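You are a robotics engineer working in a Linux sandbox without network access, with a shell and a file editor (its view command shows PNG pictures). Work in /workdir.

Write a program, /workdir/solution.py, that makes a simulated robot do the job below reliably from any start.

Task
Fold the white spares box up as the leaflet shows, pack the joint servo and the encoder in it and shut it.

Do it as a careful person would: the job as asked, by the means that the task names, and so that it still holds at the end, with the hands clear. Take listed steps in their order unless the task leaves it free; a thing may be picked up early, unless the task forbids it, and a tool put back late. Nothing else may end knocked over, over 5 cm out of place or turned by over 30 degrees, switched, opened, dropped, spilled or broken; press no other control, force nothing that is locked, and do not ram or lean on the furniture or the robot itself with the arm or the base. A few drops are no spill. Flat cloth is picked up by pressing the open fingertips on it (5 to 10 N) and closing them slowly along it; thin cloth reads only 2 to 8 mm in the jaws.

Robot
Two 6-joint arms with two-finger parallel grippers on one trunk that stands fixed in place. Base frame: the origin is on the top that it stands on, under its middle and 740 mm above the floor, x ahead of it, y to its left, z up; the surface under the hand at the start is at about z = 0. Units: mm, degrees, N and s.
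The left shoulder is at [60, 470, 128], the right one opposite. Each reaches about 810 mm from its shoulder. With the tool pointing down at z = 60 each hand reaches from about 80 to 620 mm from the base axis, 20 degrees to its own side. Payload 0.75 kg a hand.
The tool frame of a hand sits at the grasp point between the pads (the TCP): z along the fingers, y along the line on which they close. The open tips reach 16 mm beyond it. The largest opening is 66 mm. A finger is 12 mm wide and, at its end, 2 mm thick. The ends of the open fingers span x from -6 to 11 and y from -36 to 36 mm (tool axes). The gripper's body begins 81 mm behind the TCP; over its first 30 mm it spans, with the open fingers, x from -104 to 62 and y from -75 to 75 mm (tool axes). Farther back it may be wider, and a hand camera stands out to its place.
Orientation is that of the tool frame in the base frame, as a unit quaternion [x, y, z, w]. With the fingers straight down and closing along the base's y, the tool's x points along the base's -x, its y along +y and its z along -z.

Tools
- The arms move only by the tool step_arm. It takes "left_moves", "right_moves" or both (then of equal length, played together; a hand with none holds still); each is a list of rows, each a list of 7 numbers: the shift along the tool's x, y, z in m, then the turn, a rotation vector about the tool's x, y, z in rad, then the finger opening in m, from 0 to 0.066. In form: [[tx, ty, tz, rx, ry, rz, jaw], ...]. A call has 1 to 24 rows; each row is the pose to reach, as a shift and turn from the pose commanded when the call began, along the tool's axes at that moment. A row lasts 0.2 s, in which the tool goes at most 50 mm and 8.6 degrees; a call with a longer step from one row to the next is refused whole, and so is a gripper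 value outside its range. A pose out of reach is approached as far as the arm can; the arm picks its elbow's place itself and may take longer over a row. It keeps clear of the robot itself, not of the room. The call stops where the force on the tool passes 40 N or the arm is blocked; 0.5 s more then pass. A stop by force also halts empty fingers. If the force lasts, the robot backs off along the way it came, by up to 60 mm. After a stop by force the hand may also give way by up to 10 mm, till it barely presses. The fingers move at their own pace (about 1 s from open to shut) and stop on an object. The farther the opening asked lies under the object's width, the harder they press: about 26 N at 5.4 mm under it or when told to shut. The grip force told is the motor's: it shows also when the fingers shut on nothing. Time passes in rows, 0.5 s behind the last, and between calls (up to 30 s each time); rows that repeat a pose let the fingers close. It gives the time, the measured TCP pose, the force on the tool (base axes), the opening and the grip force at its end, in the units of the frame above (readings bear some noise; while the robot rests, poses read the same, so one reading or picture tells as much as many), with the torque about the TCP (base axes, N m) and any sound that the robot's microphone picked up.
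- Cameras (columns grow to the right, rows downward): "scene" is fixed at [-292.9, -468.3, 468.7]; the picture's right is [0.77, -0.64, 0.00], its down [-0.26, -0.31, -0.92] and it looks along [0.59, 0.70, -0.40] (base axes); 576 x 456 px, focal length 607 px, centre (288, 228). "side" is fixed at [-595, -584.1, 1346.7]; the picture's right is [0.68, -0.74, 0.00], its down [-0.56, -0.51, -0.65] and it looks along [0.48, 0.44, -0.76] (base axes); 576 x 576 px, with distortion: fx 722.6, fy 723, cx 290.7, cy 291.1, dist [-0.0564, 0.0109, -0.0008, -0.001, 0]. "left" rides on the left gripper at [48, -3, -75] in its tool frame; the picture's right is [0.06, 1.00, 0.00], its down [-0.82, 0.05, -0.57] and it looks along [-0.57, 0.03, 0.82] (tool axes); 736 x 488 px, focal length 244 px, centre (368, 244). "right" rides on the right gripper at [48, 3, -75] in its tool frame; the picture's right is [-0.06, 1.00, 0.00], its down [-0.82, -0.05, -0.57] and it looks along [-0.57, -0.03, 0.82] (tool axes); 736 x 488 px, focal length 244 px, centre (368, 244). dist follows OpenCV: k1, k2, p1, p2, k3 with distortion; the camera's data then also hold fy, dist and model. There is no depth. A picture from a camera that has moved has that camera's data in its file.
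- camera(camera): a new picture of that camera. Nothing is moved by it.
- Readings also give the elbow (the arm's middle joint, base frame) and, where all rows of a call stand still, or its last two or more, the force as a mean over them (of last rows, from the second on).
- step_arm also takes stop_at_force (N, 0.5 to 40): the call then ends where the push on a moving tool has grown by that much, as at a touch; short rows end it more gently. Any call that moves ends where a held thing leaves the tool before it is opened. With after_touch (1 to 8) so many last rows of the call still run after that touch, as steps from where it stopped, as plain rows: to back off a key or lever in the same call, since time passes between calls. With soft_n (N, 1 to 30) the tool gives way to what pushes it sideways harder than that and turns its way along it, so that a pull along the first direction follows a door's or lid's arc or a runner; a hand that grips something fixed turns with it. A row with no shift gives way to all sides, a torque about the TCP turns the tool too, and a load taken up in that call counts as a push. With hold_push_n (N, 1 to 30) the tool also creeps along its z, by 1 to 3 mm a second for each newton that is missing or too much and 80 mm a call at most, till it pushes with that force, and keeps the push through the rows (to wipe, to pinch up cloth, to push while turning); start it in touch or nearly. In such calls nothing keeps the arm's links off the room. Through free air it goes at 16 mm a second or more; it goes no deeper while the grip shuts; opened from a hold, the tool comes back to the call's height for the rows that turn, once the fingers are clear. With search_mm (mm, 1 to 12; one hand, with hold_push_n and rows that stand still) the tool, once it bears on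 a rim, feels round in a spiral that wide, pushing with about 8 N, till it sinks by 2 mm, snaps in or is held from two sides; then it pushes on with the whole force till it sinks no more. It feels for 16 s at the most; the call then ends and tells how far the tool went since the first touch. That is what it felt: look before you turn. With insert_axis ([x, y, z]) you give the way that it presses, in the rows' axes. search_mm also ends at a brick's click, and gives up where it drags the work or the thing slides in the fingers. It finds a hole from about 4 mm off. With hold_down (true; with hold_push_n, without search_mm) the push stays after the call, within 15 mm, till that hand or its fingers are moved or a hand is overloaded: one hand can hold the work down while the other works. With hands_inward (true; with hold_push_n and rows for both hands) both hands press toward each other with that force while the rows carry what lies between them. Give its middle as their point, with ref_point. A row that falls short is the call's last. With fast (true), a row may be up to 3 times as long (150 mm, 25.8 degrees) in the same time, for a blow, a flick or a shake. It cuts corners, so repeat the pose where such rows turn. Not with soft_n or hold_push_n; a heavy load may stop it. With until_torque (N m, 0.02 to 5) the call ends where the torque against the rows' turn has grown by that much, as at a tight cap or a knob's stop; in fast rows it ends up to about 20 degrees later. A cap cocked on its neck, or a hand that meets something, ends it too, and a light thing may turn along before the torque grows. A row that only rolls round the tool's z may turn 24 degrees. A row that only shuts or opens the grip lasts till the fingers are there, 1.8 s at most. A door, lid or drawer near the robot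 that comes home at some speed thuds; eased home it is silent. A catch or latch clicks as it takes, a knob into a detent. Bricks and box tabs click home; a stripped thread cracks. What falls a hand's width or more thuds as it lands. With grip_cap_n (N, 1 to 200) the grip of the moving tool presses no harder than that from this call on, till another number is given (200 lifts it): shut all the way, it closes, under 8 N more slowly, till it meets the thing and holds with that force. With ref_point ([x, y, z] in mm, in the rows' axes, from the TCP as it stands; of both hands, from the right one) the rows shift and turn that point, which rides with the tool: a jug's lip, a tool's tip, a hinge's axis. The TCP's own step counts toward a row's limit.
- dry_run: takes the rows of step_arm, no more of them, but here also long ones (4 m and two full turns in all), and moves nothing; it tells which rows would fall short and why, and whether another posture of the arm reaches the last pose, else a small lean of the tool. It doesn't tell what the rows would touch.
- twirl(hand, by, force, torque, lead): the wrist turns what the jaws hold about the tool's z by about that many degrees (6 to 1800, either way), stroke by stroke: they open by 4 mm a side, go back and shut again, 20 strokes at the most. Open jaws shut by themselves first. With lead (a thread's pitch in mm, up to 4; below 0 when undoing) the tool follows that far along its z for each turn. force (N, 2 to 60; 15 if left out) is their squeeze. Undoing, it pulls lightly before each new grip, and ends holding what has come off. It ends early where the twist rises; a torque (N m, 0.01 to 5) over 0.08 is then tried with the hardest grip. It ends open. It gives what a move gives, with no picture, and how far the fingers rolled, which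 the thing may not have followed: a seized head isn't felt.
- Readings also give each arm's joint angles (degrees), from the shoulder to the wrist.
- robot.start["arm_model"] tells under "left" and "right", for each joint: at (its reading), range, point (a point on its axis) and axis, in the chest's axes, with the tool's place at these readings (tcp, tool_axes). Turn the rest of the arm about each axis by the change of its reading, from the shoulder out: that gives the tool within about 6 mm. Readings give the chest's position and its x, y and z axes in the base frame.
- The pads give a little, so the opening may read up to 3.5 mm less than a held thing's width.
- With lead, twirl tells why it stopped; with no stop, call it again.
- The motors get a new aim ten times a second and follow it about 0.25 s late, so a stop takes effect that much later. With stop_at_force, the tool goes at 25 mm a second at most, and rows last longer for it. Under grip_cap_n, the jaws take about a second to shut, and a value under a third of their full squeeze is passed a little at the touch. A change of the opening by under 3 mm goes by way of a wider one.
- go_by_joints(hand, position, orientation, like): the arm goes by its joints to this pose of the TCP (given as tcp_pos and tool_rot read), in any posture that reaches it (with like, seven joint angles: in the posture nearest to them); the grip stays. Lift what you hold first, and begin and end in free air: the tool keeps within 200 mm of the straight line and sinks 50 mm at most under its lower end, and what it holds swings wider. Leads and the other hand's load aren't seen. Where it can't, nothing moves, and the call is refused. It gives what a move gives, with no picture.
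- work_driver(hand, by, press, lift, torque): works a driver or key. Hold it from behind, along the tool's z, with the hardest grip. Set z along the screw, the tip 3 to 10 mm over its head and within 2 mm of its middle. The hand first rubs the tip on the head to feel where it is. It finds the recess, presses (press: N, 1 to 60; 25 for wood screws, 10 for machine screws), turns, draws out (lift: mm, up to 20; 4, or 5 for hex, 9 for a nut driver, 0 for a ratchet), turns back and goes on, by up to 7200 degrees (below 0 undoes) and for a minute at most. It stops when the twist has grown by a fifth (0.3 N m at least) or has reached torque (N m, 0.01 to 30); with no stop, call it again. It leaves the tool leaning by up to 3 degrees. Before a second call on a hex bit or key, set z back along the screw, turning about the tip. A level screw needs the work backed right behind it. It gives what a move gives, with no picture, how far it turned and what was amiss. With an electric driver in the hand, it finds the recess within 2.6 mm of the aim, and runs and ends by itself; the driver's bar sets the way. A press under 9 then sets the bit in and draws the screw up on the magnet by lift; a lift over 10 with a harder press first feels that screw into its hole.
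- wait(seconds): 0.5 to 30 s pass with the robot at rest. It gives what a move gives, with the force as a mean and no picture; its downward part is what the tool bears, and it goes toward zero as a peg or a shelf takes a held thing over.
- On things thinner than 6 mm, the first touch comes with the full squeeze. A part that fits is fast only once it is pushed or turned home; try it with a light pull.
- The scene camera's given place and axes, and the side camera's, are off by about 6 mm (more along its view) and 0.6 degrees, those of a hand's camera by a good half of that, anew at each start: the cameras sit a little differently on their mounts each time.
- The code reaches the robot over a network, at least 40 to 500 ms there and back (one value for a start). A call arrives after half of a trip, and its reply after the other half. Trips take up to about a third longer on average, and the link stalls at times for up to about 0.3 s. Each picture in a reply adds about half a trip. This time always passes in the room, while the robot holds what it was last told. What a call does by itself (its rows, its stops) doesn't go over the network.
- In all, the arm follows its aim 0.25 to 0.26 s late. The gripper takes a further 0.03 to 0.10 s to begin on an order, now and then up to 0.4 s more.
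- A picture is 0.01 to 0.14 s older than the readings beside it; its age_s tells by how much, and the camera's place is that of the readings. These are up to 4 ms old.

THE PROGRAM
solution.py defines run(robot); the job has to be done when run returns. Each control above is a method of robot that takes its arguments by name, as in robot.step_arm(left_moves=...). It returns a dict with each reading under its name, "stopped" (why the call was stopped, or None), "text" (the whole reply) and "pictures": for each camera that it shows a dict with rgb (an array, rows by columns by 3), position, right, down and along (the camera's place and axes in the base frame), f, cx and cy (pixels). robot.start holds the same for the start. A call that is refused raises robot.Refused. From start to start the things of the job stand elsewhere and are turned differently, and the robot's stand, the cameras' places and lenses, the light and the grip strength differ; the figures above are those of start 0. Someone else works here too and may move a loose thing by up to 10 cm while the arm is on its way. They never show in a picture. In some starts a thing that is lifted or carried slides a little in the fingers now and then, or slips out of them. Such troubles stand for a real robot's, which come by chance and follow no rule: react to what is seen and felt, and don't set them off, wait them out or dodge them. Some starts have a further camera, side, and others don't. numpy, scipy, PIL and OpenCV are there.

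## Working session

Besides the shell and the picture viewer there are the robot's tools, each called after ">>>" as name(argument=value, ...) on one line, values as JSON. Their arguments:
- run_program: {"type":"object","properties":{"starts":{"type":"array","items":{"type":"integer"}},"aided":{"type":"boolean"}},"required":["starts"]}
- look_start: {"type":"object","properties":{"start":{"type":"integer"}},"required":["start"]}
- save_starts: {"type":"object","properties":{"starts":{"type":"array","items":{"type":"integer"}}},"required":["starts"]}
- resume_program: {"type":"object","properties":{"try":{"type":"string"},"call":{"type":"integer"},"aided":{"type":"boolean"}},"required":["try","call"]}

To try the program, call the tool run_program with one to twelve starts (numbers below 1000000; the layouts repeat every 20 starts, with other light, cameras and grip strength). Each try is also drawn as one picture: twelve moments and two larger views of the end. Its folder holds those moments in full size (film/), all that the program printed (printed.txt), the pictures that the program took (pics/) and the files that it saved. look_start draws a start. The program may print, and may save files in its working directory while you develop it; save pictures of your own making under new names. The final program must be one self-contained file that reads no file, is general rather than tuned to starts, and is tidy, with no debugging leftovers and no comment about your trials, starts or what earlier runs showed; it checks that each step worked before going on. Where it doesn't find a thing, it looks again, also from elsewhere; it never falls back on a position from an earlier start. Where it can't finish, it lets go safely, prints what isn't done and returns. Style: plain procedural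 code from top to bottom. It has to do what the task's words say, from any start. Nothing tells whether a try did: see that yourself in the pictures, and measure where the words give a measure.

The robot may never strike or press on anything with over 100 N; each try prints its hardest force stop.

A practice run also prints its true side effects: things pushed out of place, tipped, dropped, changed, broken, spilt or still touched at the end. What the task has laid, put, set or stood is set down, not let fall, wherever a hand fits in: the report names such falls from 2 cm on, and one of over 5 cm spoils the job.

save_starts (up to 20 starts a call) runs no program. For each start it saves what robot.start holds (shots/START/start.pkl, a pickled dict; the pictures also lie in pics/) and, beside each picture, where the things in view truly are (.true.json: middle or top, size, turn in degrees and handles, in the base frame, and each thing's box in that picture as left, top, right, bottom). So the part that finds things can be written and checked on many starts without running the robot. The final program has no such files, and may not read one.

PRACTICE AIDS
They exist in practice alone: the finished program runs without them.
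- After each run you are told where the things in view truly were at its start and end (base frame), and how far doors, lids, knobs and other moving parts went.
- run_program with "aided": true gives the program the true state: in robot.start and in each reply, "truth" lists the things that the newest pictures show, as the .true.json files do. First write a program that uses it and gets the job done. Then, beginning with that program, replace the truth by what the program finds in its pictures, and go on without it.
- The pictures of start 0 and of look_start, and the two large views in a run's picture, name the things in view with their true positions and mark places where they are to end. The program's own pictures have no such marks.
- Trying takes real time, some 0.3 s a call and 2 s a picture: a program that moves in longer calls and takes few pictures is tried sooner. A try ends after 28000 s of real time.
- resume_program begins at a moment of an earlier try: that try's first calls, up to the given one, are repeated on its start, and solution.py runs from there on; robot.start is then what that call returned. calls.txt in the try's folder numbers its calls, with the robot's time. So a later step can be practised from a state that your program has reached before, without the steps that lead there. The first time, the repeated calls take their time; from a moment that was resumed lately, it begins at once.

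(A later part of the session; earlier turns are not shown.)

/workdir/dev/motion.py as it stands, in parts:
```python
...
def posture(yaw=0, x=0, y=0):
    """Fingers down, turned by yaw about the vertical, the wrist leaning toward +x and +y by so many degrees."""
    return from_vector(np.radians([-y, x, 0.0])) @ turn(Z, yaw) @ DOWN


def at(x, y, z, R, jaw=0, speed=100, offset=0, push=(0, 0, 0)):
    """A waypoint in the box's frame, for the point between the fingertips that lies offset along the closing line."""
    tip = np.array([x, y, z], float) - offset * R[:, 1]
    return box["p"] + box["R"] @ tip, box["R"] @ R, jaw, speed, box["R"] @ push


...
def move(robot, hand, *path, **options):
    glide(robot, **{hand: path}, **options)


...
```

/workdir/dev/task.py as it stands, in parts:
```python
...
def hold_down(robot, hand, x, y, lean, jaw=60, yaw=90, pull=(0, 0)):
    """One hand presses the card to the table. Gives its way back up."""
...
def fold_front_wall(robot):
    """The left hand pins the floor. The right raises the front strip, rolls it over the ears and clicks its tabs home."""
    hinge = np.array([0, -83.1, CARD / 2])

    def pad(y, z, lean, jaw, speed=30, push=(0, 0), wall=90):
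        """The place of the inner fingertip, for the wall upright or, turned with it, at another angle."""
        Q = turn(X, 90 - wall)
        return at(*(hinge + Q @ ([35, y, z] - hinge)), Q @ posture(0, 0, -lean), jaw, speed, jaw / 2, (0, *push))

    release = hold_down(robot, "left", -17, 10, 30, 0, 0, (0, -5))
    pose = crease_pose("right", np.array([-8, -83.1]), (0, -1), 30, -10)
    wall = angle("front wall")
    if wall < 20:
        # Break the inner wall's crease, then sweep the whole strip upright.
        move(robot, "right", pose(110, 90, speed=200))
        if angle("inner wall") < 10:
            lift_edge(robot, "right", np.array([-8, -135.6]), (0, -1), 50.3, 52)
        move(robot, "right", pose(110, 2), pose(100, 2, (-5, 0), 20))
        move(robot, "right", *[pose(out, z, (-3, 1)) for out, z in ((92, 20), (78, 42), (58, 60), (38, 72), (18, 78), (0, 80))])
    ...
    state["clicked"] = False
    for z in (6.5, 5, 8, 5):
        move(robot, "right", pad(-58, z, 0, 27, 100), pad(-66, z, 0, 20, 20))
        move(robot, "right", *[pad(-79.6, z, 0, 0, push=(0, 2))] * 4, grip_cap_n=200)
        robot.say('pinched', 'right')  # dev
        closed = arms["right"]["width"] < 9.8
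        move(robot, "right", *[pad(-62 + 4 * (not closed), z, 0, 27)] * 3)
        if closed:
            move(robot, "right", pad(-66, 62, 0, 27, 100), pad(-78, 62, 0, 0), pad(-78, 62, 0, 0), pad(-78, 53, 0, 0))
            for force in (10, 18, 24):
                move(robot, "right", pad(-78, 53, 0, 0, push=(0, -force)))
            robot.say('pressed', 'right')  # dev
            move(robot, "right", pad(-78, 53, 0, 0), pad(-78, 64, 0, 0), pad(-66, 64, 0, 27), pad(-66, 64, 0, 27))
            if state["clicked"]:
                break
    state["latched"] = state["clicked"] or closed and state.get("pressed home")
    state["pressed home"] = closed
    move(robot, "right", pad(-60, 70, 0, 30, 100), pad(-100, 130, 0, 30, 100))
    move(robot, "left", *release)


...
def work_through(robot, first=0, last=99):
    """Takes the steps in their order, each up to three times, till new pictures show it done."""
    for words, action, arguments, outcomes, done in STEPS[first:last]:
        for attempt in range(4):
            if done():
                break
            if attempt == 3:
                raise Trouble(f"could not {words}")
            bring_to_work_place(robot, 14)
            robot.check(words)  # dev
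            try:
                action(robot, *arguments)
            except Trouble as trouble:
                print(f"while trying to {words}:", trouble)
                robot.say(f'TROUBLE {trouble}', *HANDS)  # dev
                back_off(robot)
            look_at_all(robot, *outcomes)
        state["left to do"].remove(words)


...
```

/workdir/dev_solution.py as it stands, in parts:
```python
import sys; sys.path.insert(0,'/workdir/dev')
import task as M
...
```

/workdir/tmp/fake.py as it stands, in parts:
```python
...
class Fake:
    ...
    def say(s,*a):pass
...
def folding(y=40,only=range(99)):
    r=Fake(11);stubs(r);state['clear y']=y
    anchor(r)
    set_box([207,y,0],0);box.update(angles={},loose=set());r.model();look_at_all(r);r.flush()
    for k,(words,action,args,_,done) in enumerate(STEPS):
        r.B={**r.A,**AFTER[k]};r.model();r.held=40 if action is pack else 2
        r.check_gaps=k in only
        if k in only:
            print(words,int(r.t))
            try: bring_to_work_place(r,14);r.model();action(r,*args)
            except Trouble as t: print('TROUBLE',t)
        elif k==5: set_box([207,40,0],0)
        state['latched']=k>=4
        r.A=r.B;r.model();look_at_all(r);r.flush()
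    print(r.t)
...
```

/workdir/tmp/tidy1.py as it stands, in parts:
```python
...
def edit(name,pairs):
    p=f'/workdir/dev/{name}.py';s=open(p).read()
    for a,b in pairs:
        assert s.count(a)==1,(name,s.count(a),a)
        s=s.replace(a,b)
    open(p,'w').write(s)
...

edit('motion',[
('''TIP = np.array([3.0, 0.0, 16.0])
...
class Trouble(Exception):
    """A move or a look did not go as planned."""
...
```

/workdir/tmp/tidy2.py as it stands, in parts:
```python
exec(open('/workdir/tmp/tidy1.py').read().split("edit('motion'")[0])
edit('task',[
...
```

View /workdir/tmp/m.png

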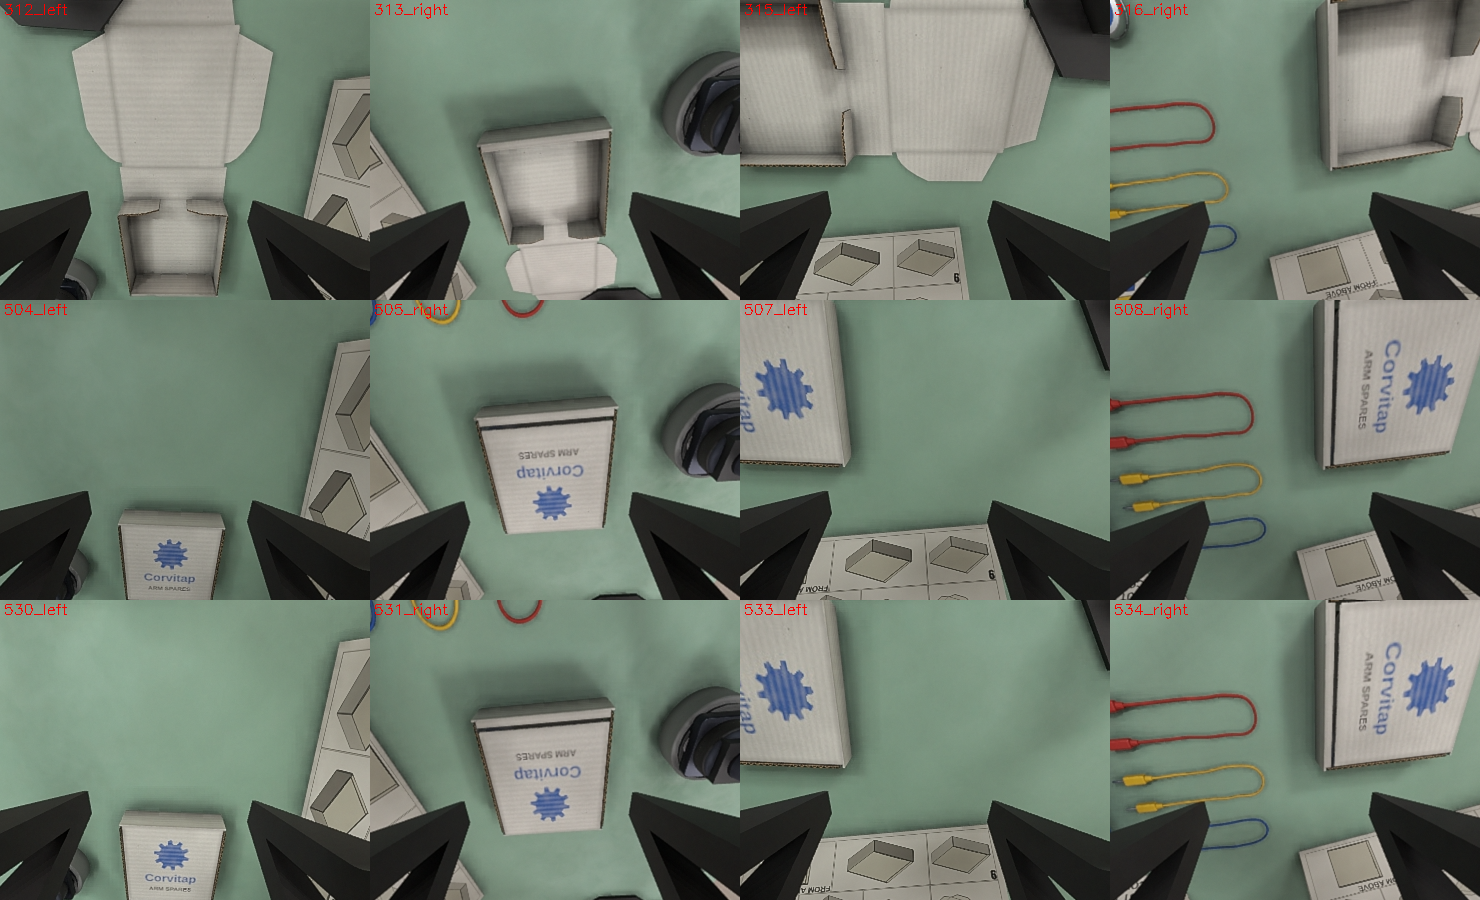

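```bash
cd /workdir; python - <<'EOF'
exec(open('/workdir/tmp/tidy1.py').read().split("edit('motion'")[0])
edit('task',[
('''    release = hold_down(robot, "left", -17, 10, 30, 0, 0, (0, -5))
''','''    def on_top(z, force=0):
        return at(35, -77, z, posture(-30), 0, 30, 0, (0, 0, -force))

    release = hold_down(robot, "left", -17, 10, 30, 0, 0, (0, -5))
'''),
('''            move(robot, "right", pad(-66, 62, 0, 27, 100), pad(-78, 62, 0, 0), pad(-78, 62, 0, 0), pad(-78, 53, 0, 0))
            for force in (10, 18, 24):
                move(robot, "right", pad(-78, 53, 0, 0, push=(0, -force)))
''','''            move(robot, "right", pad(-66, 64, 0, 27, 100), on_top(64), on_top(64), on_top(53))
            for force in (10, 18, 24):
                move(robot, "right", on_top(53, force))
                robot.say(f'press {force}', 'right')  # dev
'''),
('''            move(robot, "right", pad(-78, 53, 0, 0), pad(-78, 64, 0, 0), pad(-66, 64, 0, 27), pad(-66, 64, 0, 27))
''','''            move(robot, "right", on_top(53), on_top(66), pad(-66, 66, 0, 27), pad(-66, 64, 0, 27))
'''),
('''                raise Trouble(f"could not {words}")
''','''                raise Trouble(f"could not {words}")
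            if attempt:
                print(f"trying again to {words}")
'''),
])
EOF
sed -i 's/r.held=40 if action is pack else 2/r.held=40 if action is pack else 2;r.trees=r.trees/' tmp/fake.py; export OMP_NUM_THREADS=1; python tmp/fake.py 40 4; sed "s#'/workdir/dev'#'/workdir/dev_0530'#" tmp/fake.py > tmp/fake_old.py; python tmp/fake_old.py 40 4; cat dev_solution.py
```

```text
roll the front wall over 37
     ('fold_front_wall:390', 'hands') rail-rail 8
     ('fold_front_wall:395', 'hands') rail-rail 8
     ('fold_front_wall:396', 'hands') rail-rail 8
     ('fold_front_wall:399', 'hands') rail-rail 9
     ('fold_front_wall:401', 'hands') rail-rail 8
216.59999999999985
roll the front wall over 37
     ('fold_front_wall:356', 'hands') rail-rail 8
     ('fold_front_wall:360', 'hands') rail-rail 8
     ('fold_front_wall:361', 'hands') rail-rail 8
     ('fold_front_wall:364', 'hands') rail-rail 9
     ('fold_front_wall:366', 'hands') rail-rail 8
     ('fold_front_wall:368', 'hands') rail-rail 15
     ('fold_front_wall:370', 'hands') rail-rail 15
209.39999999999984
import sys; sys.path.insert(0,'/workdir/dev')
import task as M
from harness import Rec
def run(robot):
    robot=Rec(robot,M); M.run(robot); robot.check('end')
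```

```bash
cd /workdir; cp solution.py tmp/solution_064.py; cp dev_solution.py solution.py
```

```text
(no output)
```

>>> run_program(starts=[302,103,106,109,122], aided=true)

```text
start 302: the program ran to its end; ended at 1070 s after 408 calls; force stops 1, the hardest at 40 N; side effects: none; picture: runs/065_start302/film.png
truly, at the start (base frame, mm): white spares box middle [135.0, 224.0, 2.0], turned 9.0 degrees; joint servo middle [98.0, -5.0, 10.0], turned 73.0 degrees; white spares box inside top [135.0, 226.0, 3.0], turned 9.0 degrees; encoder middle [264.0, -44.0, 10.0], turned 87.0 degrees; wiring chart middle [541.0, -497.0, 133.0], turned -90.0 degrees; signal trainer middle [282.0, -498.0, 33.0], turned -90.0 degrees; blue banana plug middle [407.0, -293.0, 6.0], turned -80.0 degrees; blue banana plug middle [367.0, -293.0, 6.0], turned -96.0 degrees; yellow banana plug middle [322.0, -293.0, 6.0], turned -93.0 degrees; yellow banana plug middle [282.0, -293.0, 6.0], turned -70.0 degrees; red banana plug middle [237.0, -293.0, 6.0], turned -100.0 degrees; white spares box right back ear middle [219.0, 344.0, 2.0], turned to 0.0 degrees (shut 90.0, open 0.0); red banana plug middle [197.0, -293.0, 6.0], turned -100.0 degrees; white spares box right side middle [235.0, 239.0, 2.0], turned to -0.0 degrees (shut 90.0, open 0.0); blue patch lead middle [387.0, -192.0, 3.0]; white spares box right lid wing middle [194.0, 446.0, 2.0], turned to 0.0 degrees (shut 90.0, open 0.0)
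truly, at the end (base frame, mm): white spares box middle [201.0, 39.0, 2.0], turned -1.0 degrees; joint servo middle [226.0, 41.0, 13.0], turned 89.0 degrees; white spares box inside top [201.0, 41.0, 3.0], turned -1.0 degrees; encoder middle [165.0, 41.0, 13.0], turned 90.0 degrees; white spares box wall top middle [200.0, -39.0, 51.0], turned to 85.1 degrees (shut 90.0, open 0.0); white spares box lid flap middle [200.0, -31.0, 34.0], turned to 87.9 degrees (shut 90.0, open 0.0); white spares box right front ear middle [247.0, -40.0, 26.0], turned to 89.6 degrees (shut 90.0, open 0.0); white spares box front wall middle [200.0, -43.0, 26.0], turned to 89.4 degrees (shut 90.0, open 0.0); white spares box inner wall middle [200.0, -36.0, 27.0], turned to 94.1 degrees (shut 90.0, open 0.0); white spares box back wall middle [203.0, 122.0, 26.0], turned to 87.3 degrees (shut 90.0, open 0.0); white spares box right back ear middle [252.0, 117.0, 26.0], turned to 89.4 degrees (shut 90.0, open 0.0); white spares box left front ear middle [152.0, -38.0, 26.0], turned to 89.6 degrees (shut 90.0, open 0.0); white spares box lid middle [201.0, 46.0, 52.0], turned to 91.5 degrees (shut 90.0, open 0.0); white spares box left back ear middle [154.0, 119.0, 26.0], turned to 89.4 degrees (shut 90.0, open 0.0); red patch lead middle [217.0, -191.0, 3.0]; yellow patch lead middle [302.0, -191.0, 3.0]
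truly, parts that move: white spares box right back ear turns from 90 (shut) to 0 (open) degrees: 0 at the start, -74.7 to 154.2 on the way, 89.4 at the end; white spares box right side turns from 90 (shut) to 0 (open) degrees: -0 at the start, -0 to 159.7 on the way, 90.1 at the end; white spares box right lid wing turns from 90 (shut) to 0 (open) degrees: 0 at the start, 0 to 151.1 on the way, 87.9 at the end; white spares box back wall turns from 90 (shut) to 0 (open) degrees: -0 at the start, -0.2 to 90.5 on the way, 87.3 at the end; white spares box right front ear turns from 90 (shut) to 0 (open) degrees: -0 at the start, -74.8 to 153.8 on the way, 89.6 at the end; white spares box left back ear turns from 90 (shut) to 0 (open) degrees: 0 at the start, -59.3 to 154.5 on the way, 89.4 at the end; white spares box lid turns from 90 (shut) to 0 (open) degrees: 0 at the start, -1.7 to 91.5 on the way, 91.5 at the end; white spares box left side turns from 90 (shut) to 0 (open) degrees: -0 at the start, -0 to 157.4 on the way, 90.1 at the end
while trying to fold the left side up: stopped in row 3 (left hand): the force on the tool passed its limit at 40 N (the readings are from after the stop); the commanded pose is now the measured one
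trying again to fold the left side up
The box is folded, packed and shut.

start 103: the program ran to its end; ended at 969 s after 391 calls; force stops 0; side effects: none; picture: runs/065_start103/film.png
truly, at the start (base frame, mm): white spares box middle [189.0, 95.0, 2.0], turned -21.0 degrees; joint servo middle [121.0, -183.0, 10.0], turned -42.0 degrees; white spares box inside top [190.0, 97.0, 3.0], turned -21.0 degrees; encoder middle [273.0, -154.0, 10.0], turned 55.0 degrees; white spares box right side middle [284.0, 59.0, 2.0], turned to -0.0 degrees (shut 90.0, open 0.0); white spares box right front ear middle [246.0, -41.0, 2.0], turned to -0.0 degrees (shut 90.0, open 0.0); white spares box right back ear middle [321.0, 158.0, 2.0], turned to 0.0 degrees (shut 90.0, open 0.0); white spares box front wall middle [152.0, -4.0, 2.0], turned to -0.0 degrees (shut 90.0, open 0.0); red patch lead middle [267.0, -291.0, 3.0]; yellow patch lead middle [352.0, -291.0, 3.0]; white spares box wall top middle [142.0, -30.0, 2.0], turned to -0.0 degrees (shut 90.0, open 0.0); white spares box back wall middle [227.0, 194.0, 2.0], turned to -0.0 degrees (shut 90.0, open 0.0); white spares box inner wall middle [132.0, -56.0, 2.0], turned to 0.0 degrees (shut 90.0, open 0.0); blue patch lead middle [437.0, -292.0, 3.0]; white spares box left side middle [95.0, 131.0, 2.0], turned to -0.0 degrees (shut 90.0, open 0.0); red banana plug middle [287.0, -393.0, 6.0], turned -100.0 degrees
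truly, at the end (base frame, mm): white spares box middle [206.0, 35.0, 2.0], turned 2.0 degrees; joint servo middle [243.0, 39.0, 13.0], turned -88.0 degrees; white spares box inside top [206.0, 36.0, 3.0], turned 2.0 degrees; encoder middle [171.0, 36.0, 13.0], turned 91.0 degrees; white spares box wall top middle [209.0, -44.0, 51.0], turned to 88.5 degrees (shut 90.0, open 0.0); white spares box lid flap middle [209.0, -35.0, 32.0], turned to 87.5 degrees (shut 90.0, open 0.0); white spares box front wall middle [210.0, -47.0, 26.0], turned to 89.4 degrees (shut 90.0, open 0.0); white spares box right front ear middle [257.0, -42.0, 26.0], turned to 89.6 degrees (shut 90.0, open 0.0); white spares box inner wall middle [209.0, -40.0, 27.0], turned to 90.7 degrees (shut 90.0, open 0.0); white spares box back wall middle [203.0, 117.0, 26.0], turned to 87.4 degrees (shut 90.0, open 0.0); white spares box right back ear middle [252.0, 115.0, 26.0], turned to 89.4 degrees (shut 90.0, open 0.0); white spares box left front ear middle [162.0, -46.0, 26.0], turned to 89.6 degrees (shut 90.0, open 0.0); white spares box lid middle [206.0, 42.0, 51.0], turned to 92.1 degrees (shut 90.0, open 0.0); white spares box left back ear middle [154.0, 111.0, 26.0], turned to 89.4 degrees (shut 90.0, open 0.0); white spares box right lid wing middle [279.0, 42.0, 32.0], turned to 87.9 degrees (shut 90.0, open 0.0); white spares box right side middle [283.0, 38.0, 26.0], turned to 89.9 degrees (shut 90.0, open 0.0)
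truly, parts that move: white spares box right side turns from 90 (shut) to 0 (open) degrees: -0 at the start, -0 to 160 on the way, 89.9 at the end; white spares box right front ear turns from 90 (shut) to 0 (open) degrees: -0 at the start, -75.5 to 154.7 on the way, 89.6 at the end; white spares box right back ear turns from 90 (shut) to 0 (open) degrees: 0 at the start, -75.5 to 154.3 on the way, 89.4 at the end; white spares box front wall turns from 90 (shut) to 0 (open) degrees: -0 at the start, -0.2 to 91 on the way, 89.4 at the end; white spares box wall top turns from 90 (shut) to 0 (open) degrees: -0 at the start, -0.2 to 97.1 on the way, 88.5 at the end; white spares box back wall turns from 90 (shut) to 0 (open) degrees: -0 at the start, -0.1 to 90.5 on the way, 87.4 at the end; white spares box inner wall turns from 90 (shut) to 0 (open) degrees: 0 at the start, -0.1 to 109.4 on the way, 90.7 at the end; white spares box left side turns from 90 (shut) to 0 (open) degrees: -0 at the start, -0 to 156.9 on the way, 89.7 at the end
The box is folded, packed and shut.

start 106: the program ran to its end; ended at 1033 s after 421 calls; force stops 0; side effects: none; picture: runs/065_start106/film.png
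truly, at the start (base frame, mm): white spares box middle [269.0, 126.0, 2.0], turned 18.0 degrees; joint servo middle [169.0, -41.0, 11.0], turned -146.0 degrees; white spares box inside top [268.0, 127.0, 3.0], turned 18.0 degrees; encoder middle [491.0, -20.0, 10.0], turned 148.0 degrees; white spares box inner wall middle [318.0, -28.0, 2.0], turned to 0.0 degrees (shut 90.0, open 0.0); white spares box wall top middle [310.0, -2.0, 2.0], turned to 0.0 degrees (shut 90.0, open 0.0); white spares box right back ear middle [333.0, 257.0, 2.0], turned to 0.0 degrees (shut 90.0, open 0.0); white spares box right side middle [365.0, 156.0, 2.0], turned to -0.0 degrees (shut 90.0, open 0.0); white spares box front wall middle [301.0, 24.0, 2.0], turned to -0.0 degrees (shut 90.0, open 0.0); leaflet middle [592.0, 251.0, 133.0], turned -98.0 degrees; white spares box right front ear middle [398.0, 54.0, 2.0], turned to -0.0 degrees (shut 90.0, open 0.0); white spares box left front ear middle [205.0, -8.0, 2.0], turned to -0.0 degrees (shut 90.0, open 0.0); white spares box right lid wing middle [292.0, 354.0, 2.0], turned to 0.0 degrees (shut 90.0, open 0.0); white spares box back wall middle [237.0, 227.0, 2.0], turned to -0.0 degrees (shut 90.0, open 0.0); red patch lead middle [317.0, -241.0, 3.0]; yellow patch lead middle [402.0, -241.0, 3.0]
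truly, at the end (base frame, mm): white spares box middle [209.0, 36.0, 2.0], turned 4.0 degrees; joint servo middle [245.0, 40.0, 13.0], turned -86.0 degrees; white spares box inside top [208.0, 37.0, 3.0], turned 4.0 degrees; encoder middle [173.0, 35.0, 13.0], turned 94.0 degrees; white spares box wall top middle [214.0, -43.0, 51.0], turned to 90.3 degrees (shut 90.0, open 0.0); white spares box lid flap middle [213.0, -34.0, 33.0], turned to 87.7 degrees (shut 90.0, open 0.0); white spares box front wall middle [214.0, -46.0, 26.0], turned to 89.4 degrees (shut 90.0, open 0.0); white spares box inner wall middle [214.0, -39.0, 26.0], turned to 88.8 degrees (shut 90.0, open 0.0); white spares box right front ear middle [261.0, -39.0, 26.0], turned to 89.6 degrees (shut 90.0, open 0.0); white spares box back wall middle [203.0, 118.0, 26.0], turned to 87.3 degrees (shut 90.0, open 0.0); white spares box left front ear middle [167.0, -46.0, 26.0], turned to 89.6 degrees (shut 90.0, open 0.0); white spares box right back ear middle [252.0, 117.0, 26.0], turned to 89.4 degrees (shut 90.0, open 0.0); white spares box lid middle [208.0, 43.0, 52.0], turned to 91.7 degrees (shut 90.0, open 0.0); white spares box left back ear middle [154.0, 111.0, 26.0], turned to 89.4 degrees (shut 90.0, open 0.0); white spares box right lid wing middle [281.0, 44.0, 33.0], turned to 87.9 degrees (shut 90.0, open 0.0); white spares box right side middle [285.0, 41.0, 26.0], turned to 89.7 degrees (shut 90.0, open 0.0)
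truly, parts that move: white spares box inner wall turns from 90 (shut) to 0 (open) degrees: 0 at the start, -0.1 to 111.4 on the way, 88.8 at the end; white spares box wall top turns from 90 (shut) to 0 (open) degrees: 0 at the start, -1.2 to 97.3 on the way, 90.3 at the end; white spares box right back ear turns from 90 (shut) to 0 (open) degrees: 0 at the start, -75.8 to 153 on the way, 89.4 at the end; white spares box right side turns from 90 (shut) to 0 (open) degrees: -0 at the start, -0 to 160.1 on the way, 89.7 at the end; white spares box front wall turns from 90 (shut) to 0 (open) degrees: -0 at the start, -0.1 to 90.9 on the way, 89.4 at the end; white spares box right front ear turns from 90 (shut) to 0 (open) degrees: -0 at the start, -75.8 to 154.3 on the way, 89.6 at the end; white spares box left front ear turns from 90 (shut) to 0 (open) degrees: -0 at the start, -63.8 to 153.5 on the way, 89.6 at the end; white spares box right lid wing turns from 90 (shut) to 0 (open) degrees: 0 at the start, 0 to 151.4 on the way, 87.9 at the end
trying again to roll the front wall over
The box is folded, packed and shut.

start 109: the program ran to its end; ended at 885 s after 356 calls; force stops 0; side effects: none; picture: runs/065_start109/film.png
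truly, at the start (base frame, mm): white spares box middle [249.0, -55.0, 2.0], turned 5.0 degrees; joint servo middle [93.0, -165.0, 10.0], turned -79.0 degrees; white spares box inside top [249.0, -53.0, 3.0], turned 5.0 degrees; encoder middle [81.0, -291.0, 10.0], turned 38.0 degrees; yellow banana plug middle [282.0, -443.0, 6.0], turned -70.0 degrees; yellow banana plug middle [322.0, -443.0, 6.0], turned -93.0 degrees; red banana plug middle [237.0, -443.0, 6.0], turned -100.0 degrees; blue banana plug middle [367.0, -443.0, 6.0], turned -96.0 degrees; red banana plug middle [197.0, -443.0, 6.0], turned -100.0 degrees; blue banana plug middle [407.0, -443.0, 6.0], turned -80.0 degrees; yellow patch lead middle [302.0, -341.0, 3.0]; red patch lead middle [217.0, -341.0, 3.0]; blue patch lead middle [387.0, -342.0, 3.0]; signal trainer middle [282.0, -648.0, 33.0], turned -90.0 degrees; wiring chart middle [541.0, -648.0, 133.0], turned -90.0 degrees; white spares box inner wall middle [262.0, -216.0, 2.0], turned to 0.0 degrees (shut 90.0, open 0.0)
truly, at the end (base frame, mm): white spares box middle [207.0, 33.0, 2.0], turned 1.0 degrees; joint servo middle [244.0, 37.0, 13.0], turned -89.0 degrees; white spares box inside top [207.0, 35.0, 3.0], turned 1.0 degrees; encoder middle [170.0, 35.0, 13.0], turned 90.0 degrees; white spares box wall top middle [208.0, -46.0, 50.0], turned to 91.8 degrees (shut 90.0, open 0.0); white spares box lid flap middle [208.0, -37.0, 33.0], turned to 87.7 degrees (shut 90.0, open 0.0); white spares box front wall middle [208.0, -49.0, 26.0], turned to 89.4 degrees (shut 90.0, open 0.0); white spares box right front ear middle [256.0, -45.0, 26.0], turned to 89.6 degrees (shut 90.0, open 0.0); white spares box inner wall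 middle [208.0, -42.0, 26.0], turned to 87.4 degrees (shut 90.0, open 0.0); white spares box back wall middle [205.0, 116.0, 26.0], turned to 87.3 degrees (shut 90.0, open 0.0); white spares box right back ear middle [254.0, 112.0, 26.0], turned to 89.4 degrees (shut 90.0, open 0.0); white spares box left front ear middle [161.0, -46.0, 26.0], turned to 89.6 degrees (shut 90.0, open 0.0); white spares box lid middle [207.0, 40.0, 52.0], turned to 91.8 degrees (shut 90.0, open 0.0); white spares box left back ear middle [156.0, 110.0, 26.0], turned to 89.4 degrees (shut 90.0, open 0.0); white spares box right lid wing middle [279.0, 38.0, 33.0], turned to 87.9 degrees (shut 90.0, open 0.0); white spares box right side middle [283.0, 34.0, 26.0], turned to 89.5 degrees (shut 90.0, open 0.0)
truly, parts that move: white spares box inner wall turns from 90 (shut) to 0 (open) degrees: 0 at the start, -0.2 to 110.1 on the way, 87.4 at the end; white spares box lid flap turns from 90 (shut) to 0 (open) degrees: 0 at the start, -16.4 to 101.6 on the way, 87.7 at the end; white spares box wall top turns from 90 (shut) to 0 (open) degrees: -0 at the start, -1.3 to 97.3 on the way, 91.8 at the end; white spares box front wall turns from 90 (shut) to 0 (open) degrees: -0 at the start, -0.1 to 91.1 on the way, 89.4 at the end; white spares box lid turns from 90 (shut) to 0 (open) degrees: 0 at the start, -1.9 to 91.8 on the way, 91.8 at the end; white spares box right lid wing turns from 90 (shut) to 0 (open) degrees: 0 at the start, 0 to 151.2 on the way, 87.9 at the end; white spares box left lid wing turns from 90 (shut) to 0 (open) degrees: 0 at the start, 0 to 151 on the way, 87.8 at the end; white spares box back wall turns from 90 (shut) to 0 (open) degrees: -0 at the start,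 -0.1 to 90.5 on the way, 87.3 at the end
The box is folded, packed and shut.

start 122: the program ran to its end; ended at 1013 s after 382 calls; force stops 0; side effects: none; picture: runs/065_start122/film.png
truly, at the start (base frame, mm): white spares box middle [135.0, 224.0, 2.0], turned 9.0 degrees; joint servo middle [98.0, -5.0, 10.0], turned 73.0 degrees; white spares box inside top [135.0, 226.0, 3.0], turned 9.0 degrees; encoder middle [264.0, -44.0, 10.0], turned 87.0 degrees; wiring chart middle [541.0, -497.0, 133.0], turned -90.0 degrees; signal trainer middle [282.0, -498.0, 33.0], turned -90.0 degrees; blue banana plug middle [407.0, -293.0, 6.0], turned -80.0 degrees; blue banana plug middle [367.0, -293.0, 6.0], turned -96.0 degrees; yellow banana plug middle [322.0, -293.0, 6.0], turned -93.0 degrees; white spares box right back ear middle [219.0, 344.0, 2.0], turned to 0.0 degrees (shut 90.0, open 0.0); yellow banana plug middle [282.0, -293.0, 6.0], turned -70.0 degrees; white spares box right side middle [235.0, 239.0, 2.0], turned to -0.0 degrees (shut 90.0, open 0.0); white spares box right lid wing middle [194.0, 446.0, 2.0], turned to 0.0 degrees (shut 90.0, open 0.0); red banana plug middle [237.0, -293.0, 6.0], turned -100.0 degrees; white spares box back wall middle [119.0, 330.0, 2.0], turned to -0.0 degrees (shut 90.0, open 0.0); white spares box lid middle [104.0, 429.0, 2.0], turned to 0.0 degrees (shut 90.0, open 0.0)
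truly, at the end (base frame, mm): white spares box middle [200.0, 35.0, 2.0], turned 0.0 degrees; joint servo middle [225.0, 38.0, 13.0], turned 90.0 degrees; white spares box inside top [200.0, 36.0, 3.0], turned 0.0 degrees; encoder middle [165.0, 38.0, 13.0], turned 89.0 degrees; white spares box wall top middle [200.0, -44.0, 50.0], turned to 91.3 degrees (shut 90.0, open 0.0); white spares box lid flap middle [200.0, -35.0, 32.0], turned to 87.4 degrees (shut 90.0, open 0.0); white spares box front wall middle [200.0, -47.0, 26.0], turned to 89.4 degrees (shut 90.0, open 0.0); white spares box right front ear middle [248.0, -44.0, 26.0], turned to 89.6 degrees (shut 90.0, open 0.0); white spares box inner wall middle [200.0, -40.0, 26.0], turned to 87.8 degrees (shut 90.0, open 0.0); white spares box back wall middle [200.0, 118.0, 26.0], turned to 87.4 degrees (shut 90.0, open 0.0); white spares box right back ear middle [250.0, 113.0, 26.0], turned to 89.4 degrees (shut 90.0, open 0.0); white spares box left front ear middle [153.0, -44.0, 26.0], turned to 89.6 degrees (shut 90.0, open 0.0); white spares box lid middle [200.0, 42.0, 51.0], turned to 92.1 degrees (shut 90.0, open 0.0); red patch lead middle [217.0, -191.0, 3.0]; white spares box left back ear middle [152.0, 113.0, 26.0], turned to 89.4 degrees (shut 90.0, open 0.0); yellow patch lead middle [302.0, -191.0, 3.0]
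truly, parts that move: white spares box right back ear turns from 90 (shut) to 0 (open) degrees: 0 at the start, -74.9 to 152.9 on the way, 89.4 at the end; white spares box right side turns from 90 (shut) to 0 (open) degrees: -0 at the start, -0 to 159.8 on the way, 89.8 at the end; white spares box right lid wing turns from 90 (shut) to 0 (open) degrees: 0 at the start, 0 to 150.4 on the way, 87.9 at the end; white spares box back wall turns from 90 (shut) to 0 (open) degrees: -0 at the start, -0.1 to 90.5 on the way, 87.4 at the end; white spares box lid turns from 90 (shut) to 0 (open) degrees: 0 at the start, -1.5 to 92.1 on the way, 92.1 at the end; white spares box right front ear turns from 90 (shut) to 0 (open) degrees: -0 at the start, -74.9 to 154.2 on the way, 89.6 at the end; white spares box left back ear turns from 90 (shut) to 0 (open) degrees: 0 at the start, -57.1 to 154.1 on the way, 89.4 at the end; white spares box left side turns from 90 (shut) to 0 (open) degrees: -0 at the start, -0 to 156.3 on the way, 90.2 at the end
The box is folded, packed and shut.
```

```bash
cd /workdir; cp tmp/solution_064.py solution.py; echo 302; awk '/== fold the right side/{f=1} /== fold the back ears/{f=0} f' runs/065_start302/log.txt | cut -c1-230; echo 106; awk '/== roll the front/{f=1} /== crease/{f=0} f' runs/065_start106/log.txt | sed -E 's/ err\[[^]]*\]//g' | cut -c1-130
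```

```text
302
== fold the right side up: call 119, t 257, real 443
[128] lifted l[59.2  0.7 30.3] err[-19.    0.7  -7.1] F[-0.  2. -2.] w65.7 | box[198  95   1   0] RS=10
[131] raised l[87.3  0.6 33.6] err[-3.3  0.6  2.6] F[ 7. -1.  1.] w30.6 | RS=53
[134] pushed l[28.9  4.  24. ] err[3.4 2.8 5.4] F[ 8.  5. 18.] w30.5 r[-28.6   0.4   6.1] err[-2.6  0.4  2.1] F[-7.  1. 19.] w0.2 | RS=150 RBE=-39 RFE=-39
[143] look 0.96 2s [202.4  95.6   2. ] err[0.2 0.5 0.2]  | RFE=-41 RBE=-41 RS=94
   gape 90 [('servo', array([-173.5, -271.8]), True), ('encoder', array([ -90.3, -295.3]), True)]
== fold the left side up: call 143, t 321, real 573
[152] lifted l[-79.4  56.4  35.4] err[-1.2  1.4 -2. ] F[-12.   1.   2.] w65.8 | box[196  93   2   0] LS=46
[155] raised l[-86.   57.3  27.2] err[ 4.5  2.3 -3.8] F[-3. -2. -4.] w30.1 | LS=58
   hitch stopped in row 3 (left hand): the force on the tool passed its limit at 40 N (the readings are from after the stop); the commanded pose is now the measured one
[158] TROUBLE stopped in row 3 (left hand): the force on the tool passed its limit at 40 N (the readings are from after the stop); the commanded pose is now the measured one l[-30.5  58.5  22.6] err[0. 0. 0.] F[-0. -1.  2.] w31.1 
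[171] look 0.96 5s [212.1  97.8  -0.4] err[0.1 0.6 0.3]  | box[207  97  -1   0] LFE=-27 LBE=-26
   gape 90 [('servo', array([-171.7, -281. ]), True), ('encoder', array([ -87.6, -301.1]), True)]
== fold the left side up: call 171, t 389, real 705
[179] pushed l[-27.8  57.6  21.5] err[-2.3  1.4  2.9] F[-9.  4. 24.] w30.9 r[21.9 52.9  5.7] err[-4.1 -2.1  1.7] F[ 6.  3. 21.] w0.1 | box[204  95   0   0] LBE=-59 LS=157 LFE=-67
[188] look 0.94 2s [209.1  96.4  -0.3] err[0.  0.5 0.2]  | LFE=-37 LBE=-32
   gape 90 [('servo', array([-169.3, -279.1]), True), ('encoder', array([ -85.2, -299.4]), True)]
106
== roll the front wall over: call 196, t 460, real 876
[203] lifted r[  -6.2 -126.8   42.2] F[-1. -8. -0.] w66.0 | IW=45 WT=13 FW=4
[206] curled r[ -8.3 -64.9  87.7] F[-3. -7. -2.] w29.8 | IW=38 WT=9 FW=75
[210] roll 64 r[ 35.2 -80.8  56.7] F[ 1. -6.  5.] w16.0 | WT=12 RFE=98 IW=34 FW=91 LFE=98
[211] roll 59 r[ 34.8 -77.7  50.7] F[ 3. -3.  8.] w22.5 | WT=36 RFE=100 IW=41 LFE=100
[212] roll 52 r[ 34.8 -75.8  45. ] F[3. 4. 8.] w22.4 | RFE=92 WT=66 LFE=92
[213] roll 43 r[ 34.8 -78.2  38.6] F[-2. -0.  3.] w22.9 | RFE=90 WT=92 FW=88 IW=40 LFE=90
[214] roll 27 r[ 33.8 -75.1  24.2] F[0. 1. 3.] w27.6 | WT=97 IW=53
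[215] roll 14 r[ 34.  -72.7  12.4] F[-1. -0.  0.] w27.2 | IW=60
[216] roll 7 r[ 34.  -72.4   7.3] F[0. 4. 0.] w27.5 | IW=62
[218] pinched r[ 34.2 -80.    9.3] F[-3. -4.  0.] w8.2 | FW=90 IW=110 WT=70
[221] press 10 r[ 35.1 -78.1  53.2] F[ 4.  7. 15.] w0.0 | IW=108
[222] press 18 r[ 35.1 -78.1  53.1] F[ 3.  7. 24.] w0.0 | 
[223] press 24 r[ 35.  -78.1  53.1] F[-1. -5. 25.] w0.0 | 
[223] pressed r[ 35.  -78.1  53.1] F[-1. -5. 25.] w0.0 | 
[226] pinched r[ 35.5 -79.8   6.3] F[-2. -5. -2.] w8.2 | IW=111
[229] press 10 r[ 35.6 -76.8  53.3] F[ 3.  6. 14.] w0.0 | IW=109
[230] press 18 r[ 35.5 -76.8  53.2] F[ 4.  7. 23.] w0.0 | 
[231] press 24 r[ 35.4 -76.9  53.2] F[ 2.  5. 28.] w0.0 | 
[231] pressed r[ 35.4 -76.9  53.2] F[ 2.  5. 28.] w0.0 | 
[234] pinched r[ 35.6 -79.7   9.5] F[ 1. -1. -0.] w8.2 | IW=111
[237] press 10 r[ 34.7 -78.6  53.3] F[ 3.  6. 16.] w0.1 | IW=106
[238] press 18 r[ 34.7 -78.6  53.2] F[ 1.  5. 23.] w0.1 | 
[239] press 24 r[ 34.7 -78.6  53.2] F[-2. -4. 25.] w0.1 | 
[239] pressed r[ 34.7 -78.6  53.2] F[-2. -4. 25.] w0.1 | 
[242] pinched r[ 34.6 -79.6   7.6] F[-2. -3. -0.] w8.0 | IW=111
[245] press 10 r[ 34.7 -77.9  53.3] F[ 4.  7. 16.] w0.2 | IW=109
[246] press 18 r[ 34.7 -77.9  53.3] F[ 4.  7. 22.] w0.2 | 
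[247] press 24 r[ 34.6 -77.8  53.2] F[ 2.  6. 32.] w0.2 | 
[247] pressed r[ 34.6 -77.8  53.2] F[ 2.  6. 32.] w0.2 | 
[256] look 0.95 4s [209.   39.4   2. ] WT53+3 IW66-3 | IW=66 WT=53 FW=52
   gape 90 [('servo', array([ -95.2, -257.7]), True), ('encoder', array([283.7, -70.4]), True)]
== roll the front wall over: call 256, t 591, real 1133
[259] hooked r[ 36.  -68.2  49.4] F[-4. -7. -1.] w40.1 | FW=90
[260] roll 58 r[ 34.6 -77.1  46.7] F[-1. -5. -3.] w22.5 | box[207  40   3   0] FW=86
[261] roll 52 r[ 32.6 -78.2  39.5] F[2. 1. 4.] w22.4 | WT=62 IW=73 FW=84
[262] roll 43 r[ 32.6 -78.2  34.2] F[-0.  3.  1.] w22.3 | WT=64 FW=87 IW=85
[263] roll 27 r[ 33.6 -78.8  19.5] F[-3. -4. -3.] w27.4 | FW=88 IW=89 WT=73
[264] roll 14 r[ 32.9 -75.2   9.9] F[-1. -3. -0.] w27.3 | 
[265] roll 7 r[ 33.3 -74.5   5. ] F[ 1.  3. -1.] w27.3 | 
[267] pinched r[ 33.3 -79.5   6.2] F[2. 5. 0.] w7.8 | FW=90 IW=111 WT=69
[270] press 10 r[ 35.3 -78.1  53.2] F[ 3.  4. 15.] w0.0 | IW=109
[271] press 18 r[ 35.2 -78.1  53.1] F[ 4.  7. 23.] w0.0 | 
[272] press 24 r[ 35.2 -78.   53.1] F[ 1.  2. 26.] w0.0 | 
[272] pressed r[ 35.2 -78.   53.1] F[ 1.  2. 26.] w0.0 | 
[275] pinched r[ 35.5 -79.1   7.8] F[2. 5. 2.] w8.3 | IW=111
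[278] press 10 r[ 34.8 -78.2  53.5] F[ 2.  6. 14.] w0.0 | IW=109
[279] press 18 r[ 34.7 -78.2  53.5] F[-1. -1. 16.] w0.0 | 
[280] press 24 r[ 34.7 -78.2  53.4] F[-1. -5. 21.] w0.0 | 
[280] pressed r[ 34.7 -78.2  53.4] F[-1. -5. 21.] w0.0 | 
[283] pinched r[ 34.1 -79.5   8.5] F[-0.  2.  1.] w8.5 | 
   [286] heard click, click
[286] press 10 r[ 34.9 -79.   52.2] F[ 0. -2.  8.] w0.1 | WT=81 IW=98
[287] press 18 r[ 34.6 -79.   52.2] F[ 1.  2. 17.] w0.1 | 
[288] press 24 r[ 34.6 -78.8  51. ] F[ 2.  5. 23.] w0.1 | WT=90 IW=89
[288] pressed r[ 34.6 -78.8  51. ] F[ 2.  5. 23.] w0.1 | 
[297] look 0.93 6s [210.3  40.2   3.6] RFE90-4 LFE90-4 WT91-3 IW88+4 | 
   gape 90 [('servo', array([-103.5, -255.8]), True), ('encoder', array([280.3, -78.9]), True)]
```

```bash
cd /workdir; for r in 302 103 109 122; do echo "== $r"; awk '/== roll the front/{f=1} /== crease/{f=0} f' runs/065_start$r/log.txt | grep -E "pinched|press|heard|hitch" | sed -E 's/ err\[[^]]*\]//g' | cut -c1-120; tail -4 runs/065_start$r/log.txt | grep -E "look|gape" | cut -c1-120; done; grep -h "pushed" runs/06[25]*/log.txt | awk '{print}' | sed -E 's/ err\[[^]]*\]//g; s/\|.*//' | cut -c1-130 | head -34
```

```text
== 302
   hitch stopped in row 5 (right hand): the held thing left the tool; the commanded pose is now the measured one
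   hitch stopped in row 2 (right hand): the held thing left the tool; the commanded pose is now the measured one
[258] pinched r[ 35.5 -78.7  15.9] F[ 1.  2. -1.] w8.1 | IW=110 FW=90 WT=70
[261] press 10 r[ 36.6 -77.6  61.9] F[1. 2. 4.] w0.0 | WT=78 IW=100
   [262] heard click, click
[262] press 18 r[ 35.9 -79.4  52.6] F[ 2.  2. 10.] w0.0 | WT=81 IW=98
[263] press 24 r[ 35.9 -79.3  52.2] F[-3. -6. 13.] w0.0 | WT=85 IW=94
[263] pressed r[ 35.9 -79.3  52.2] F[-3. -6. 13.] w0.0 | 
[408] look 0.82 17s [205.   37.8  -0.6] err[-1.  -1.8  0.5] BW87-3 | 
   gape 2 [('servo', array([30.9,  5.5]), True), ('encoder', array([-31.4,   3.6]), True)]
== 103
[245] pinched r[ 35.1 -79.3   7.9] F[ 2.  4. -0.] w8.5 | FW=90 IW=109 WT=71
[248] press 10 r[ 35.4 -76.5  54. ] F[ 1.  3. 12.] w0.0 | 
[249] press 18 r[ 35.4 -76.6  53.9] F[ 2.  5. 19.] w0.0 | 
[250] press 24 r[ 35.3 -76.7  53.8] F[-1. -2. 24.] w0.0 | 
[250] pressed r[ 35.3 -76.7  53.8] F[-1. -2. 24.] w0.0 | 
[253] pinched r[ 35.3 -79.4   7.1] F[-1. -1. -1.] w8.7 | 
   [256] heard click, click
[256] press 10 r[ 35.6 -77.2  52.7] F[ 6.  9. 15.] w0.0 | WT=82 IW=98
[257] press 18 r[ 35.5 -77.5  52.5] F[ 5. 10. 19.] w0.0 | WT=83 IW=96
[258] press 24 r[ 35.5 -77.6  52.1] F[ 0. -1. 19.] w0.0 | WT=88 IW=91
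[258] pressed r[ 35.5 -77.6  52.1] F[ 0. -1. 19.] w0.0 | 
[391] look 0.93 4s [208.7  35.9   1.6] err[-2.3  2.2  0.1] BW87+4 RW88-23 | 
   gape 0 [('servo', array([34.8, -0.4]), True), ('encoder', array([-30.7,  -0. ]), True)]
== 109
[218] pinched r[ 34.6 -80.2   8.8] F[-0.  1. -1.] w8.3 | FW=90 IW=110 WT=70
   [221] heard click, click
[221] press 10 r[ 36.5 -78.3  52.3] F[ 2.  4. 11.] w0.1 | WT=81 IW=98
[222] press 18 r[ 36.3 -78.1  51.4] F[ 3.  5. 18.] w0.1 | WT=90 IW=89
[223] press 24 r[ 36.2 -78.1  51.1] F[ 1.  2. 24.] w0.1 | WT=93 IW=86
[223] pressed r[ 36.2 -78.1  51.1] F[ 1.  2. 24.] w0.1 | 
[356] look 0.93 3s [204.8  33.4   1.5] err[-1.  -0.5  0.2] RBE89-4 WT92-4 IW87+5 LID92-4 | 
   gape 1 [('servo', array([33.2,  2.3]), True), ('encoder', array([-33.4,   3.1]), True)]
== 122
[235] pinched r[ 34.1 -80.3   9. ] F[-3. -6.  0.] w8.4 | FW=90 IW=109 WT=71
   [238] heard click, click
[238] press 10 r[ 35.8 -77.8  52.5] F[ 2.  7. 12.] w0.0 | WT=81 IW=98
[239] press 18 r[ 35.9 -77.7  51.9] F[-1. -3. 14.] w0.0 | WT=85 IW=94
[240] press 24 r[ 35.8 -77.6  51.5] F[ 2.  2. 20.] w0.0 | WT=91 IW=88
[240] pressed r[ 35.8 -77.6  51.5] F[ 2.  2. 20.] w0.0 | 
[382] look 0.90 2s [203.2  39.1   0. ] err[-2.3  2.  -0.4] WT91-3 IW88+4 BW87+3 | 
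   gape 1 [('servo', array([30.8,  0.9]), True), ('encoder', array([-29.7,   0.4]), True)]
[117] pushed l[32.1  4.3 24.8] F[13. -1. 16.] w30.8 r[-26.4   1.4   6.4] F[-8. -1. 17.] w0.0 
[141] pushed l[-30.3  58.3  22.5] F[-13.   7.  18.] w31.4 r[22.5 52.2  5.1] F[ 7.  1. 21.] w0.0 
[144] pushed l[30.8  3.7 25. ] F[10.  2. 17.] w31.3 r[-27.6   1.4   7.1] F[-10.  -1.  18.] w0.2 
[168] pushed l[-30.5  58.2  22. ] F[-13.   3.  19.] w31.1 r[24.4 54.5  6.6] F[ 6. -2. 22.] w0.0 
[134] pushed l[28.8  4.4 23.2] F[10.  3. 18.] w30.7 r[-26.1  -0.5   5.8] F[-7.  1. 20.] w0.0 
[158] pushed l[-29.6  58.4  20.6] F[-12.   7.  25.] w31.7 r[22.9 51.5  5.8] F[ 7.  1. 22.] w0.2 
[144] pushed l[29.8  4.1 24. ] F[ 7.  7. 18.] w31.2 r[-27.3   0.7   6.5] F[-7. -1. 18.] w0.0 
[168] pushed l[-28.9  56.2  23.3] F[-7. -2. 20.] w31.7 r[23.1 53.3  6.1] F[ 6. -1. 22.] w0.0 
[136] pushed l[29.5  3.6 23.6] F[13. -3. 16.] w31.3 r[-27.5   0.7   6.7] F[-8. -2. 19.] w0.0 
[160] pushed l[-30.7  59.5  20.5] F[-11.   6.  22.] w31.9 r[22.4 52.9  6.3] F[ 6. -0. 22.] w0.0 
[108] pushed l[30.3  3.5 23.6] F[12. -3. 16.] w31.1 r[-28.2   0.7   6.8] F[-8. -2. 20.] w0.0 
[132] pushed l[-29.2  57.8  21.5] F[-9.  0. 15.] w30.3 r[23.5 53.4  7. ] F[ 7.  1. 21.] w0.3 
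[117] pushed l[29.7  2.9 23.8] F[11.  0. 17.] w31.3 r[-27.9   1.9   6.3] F[-7. -2. 19.] w0.0 
[141] pushed l[-31.8  56.9  22.2] F[-12.   4.  19.] w31.8 r[22.  52.1  6.4] F[ 7.  0. 21.] w0.0 
[144] pushed l[30.1  3.9 24.2] F[ 8.  4. 18.] w31.4 r[-27.8   1.9   6.5] F[-7. -1. 20.] w0.0 
[168] pushed l[-29.2  56.4  22.8] F[-8.  0. 20.] w31.2 r[23.4 54.1  6.5] F[ 7.  1. 21.] w0.0 
[117] pushed l[30.2  3.  24.9] F[10.  0. 15.] w31.2 r[-29.    1.2   6.6] F[-9. -1. 20.] w0.0 
[141] pushed l[-28.7  57.2  22.7] F[-7.  3. 20.] w30.8 r[23.5 53.   6.3] F[ 9.  3. 19.] w0.0 
[117] pushed l[30.3  3.  25. ] F[13. -1. 18.] w31.5 r[-27.3  -0.2   5.9] F[-7. -2. 18.] w0.0 
[141] pushed l[-31.4  58.6  22.2] F[-11.   1.  20.] w31.7 r[23.5 53.2  5.6] F[ 7.  1. 22.] w0.0 
[134] pushed l[30.3  3.7 23.6] F[11.  2. 17.] w30.6 r[-28.5   0.4   5.8] F[-5.  1. 20.] w0.1 
[158] pushed l[-29.6  59.   21. ] F[-9.  5. 19.] w31.3 r[21.9 52.5  5.7] F[ 7.  3. 22.] w0.2 
[134] pushed l[28.9  4.  24. ] F[ 8.  5. 18.] w30.5 r[-28.6   0.4   6.1] F[-7.  1. 19.] w0.2 
[179] pushed l[-27.8  57.6  21.5] F[-9.  4. 24.] w30.9 r[21.9 52.9  5.7] F[ 6.  3. 21.] w0.1 
```

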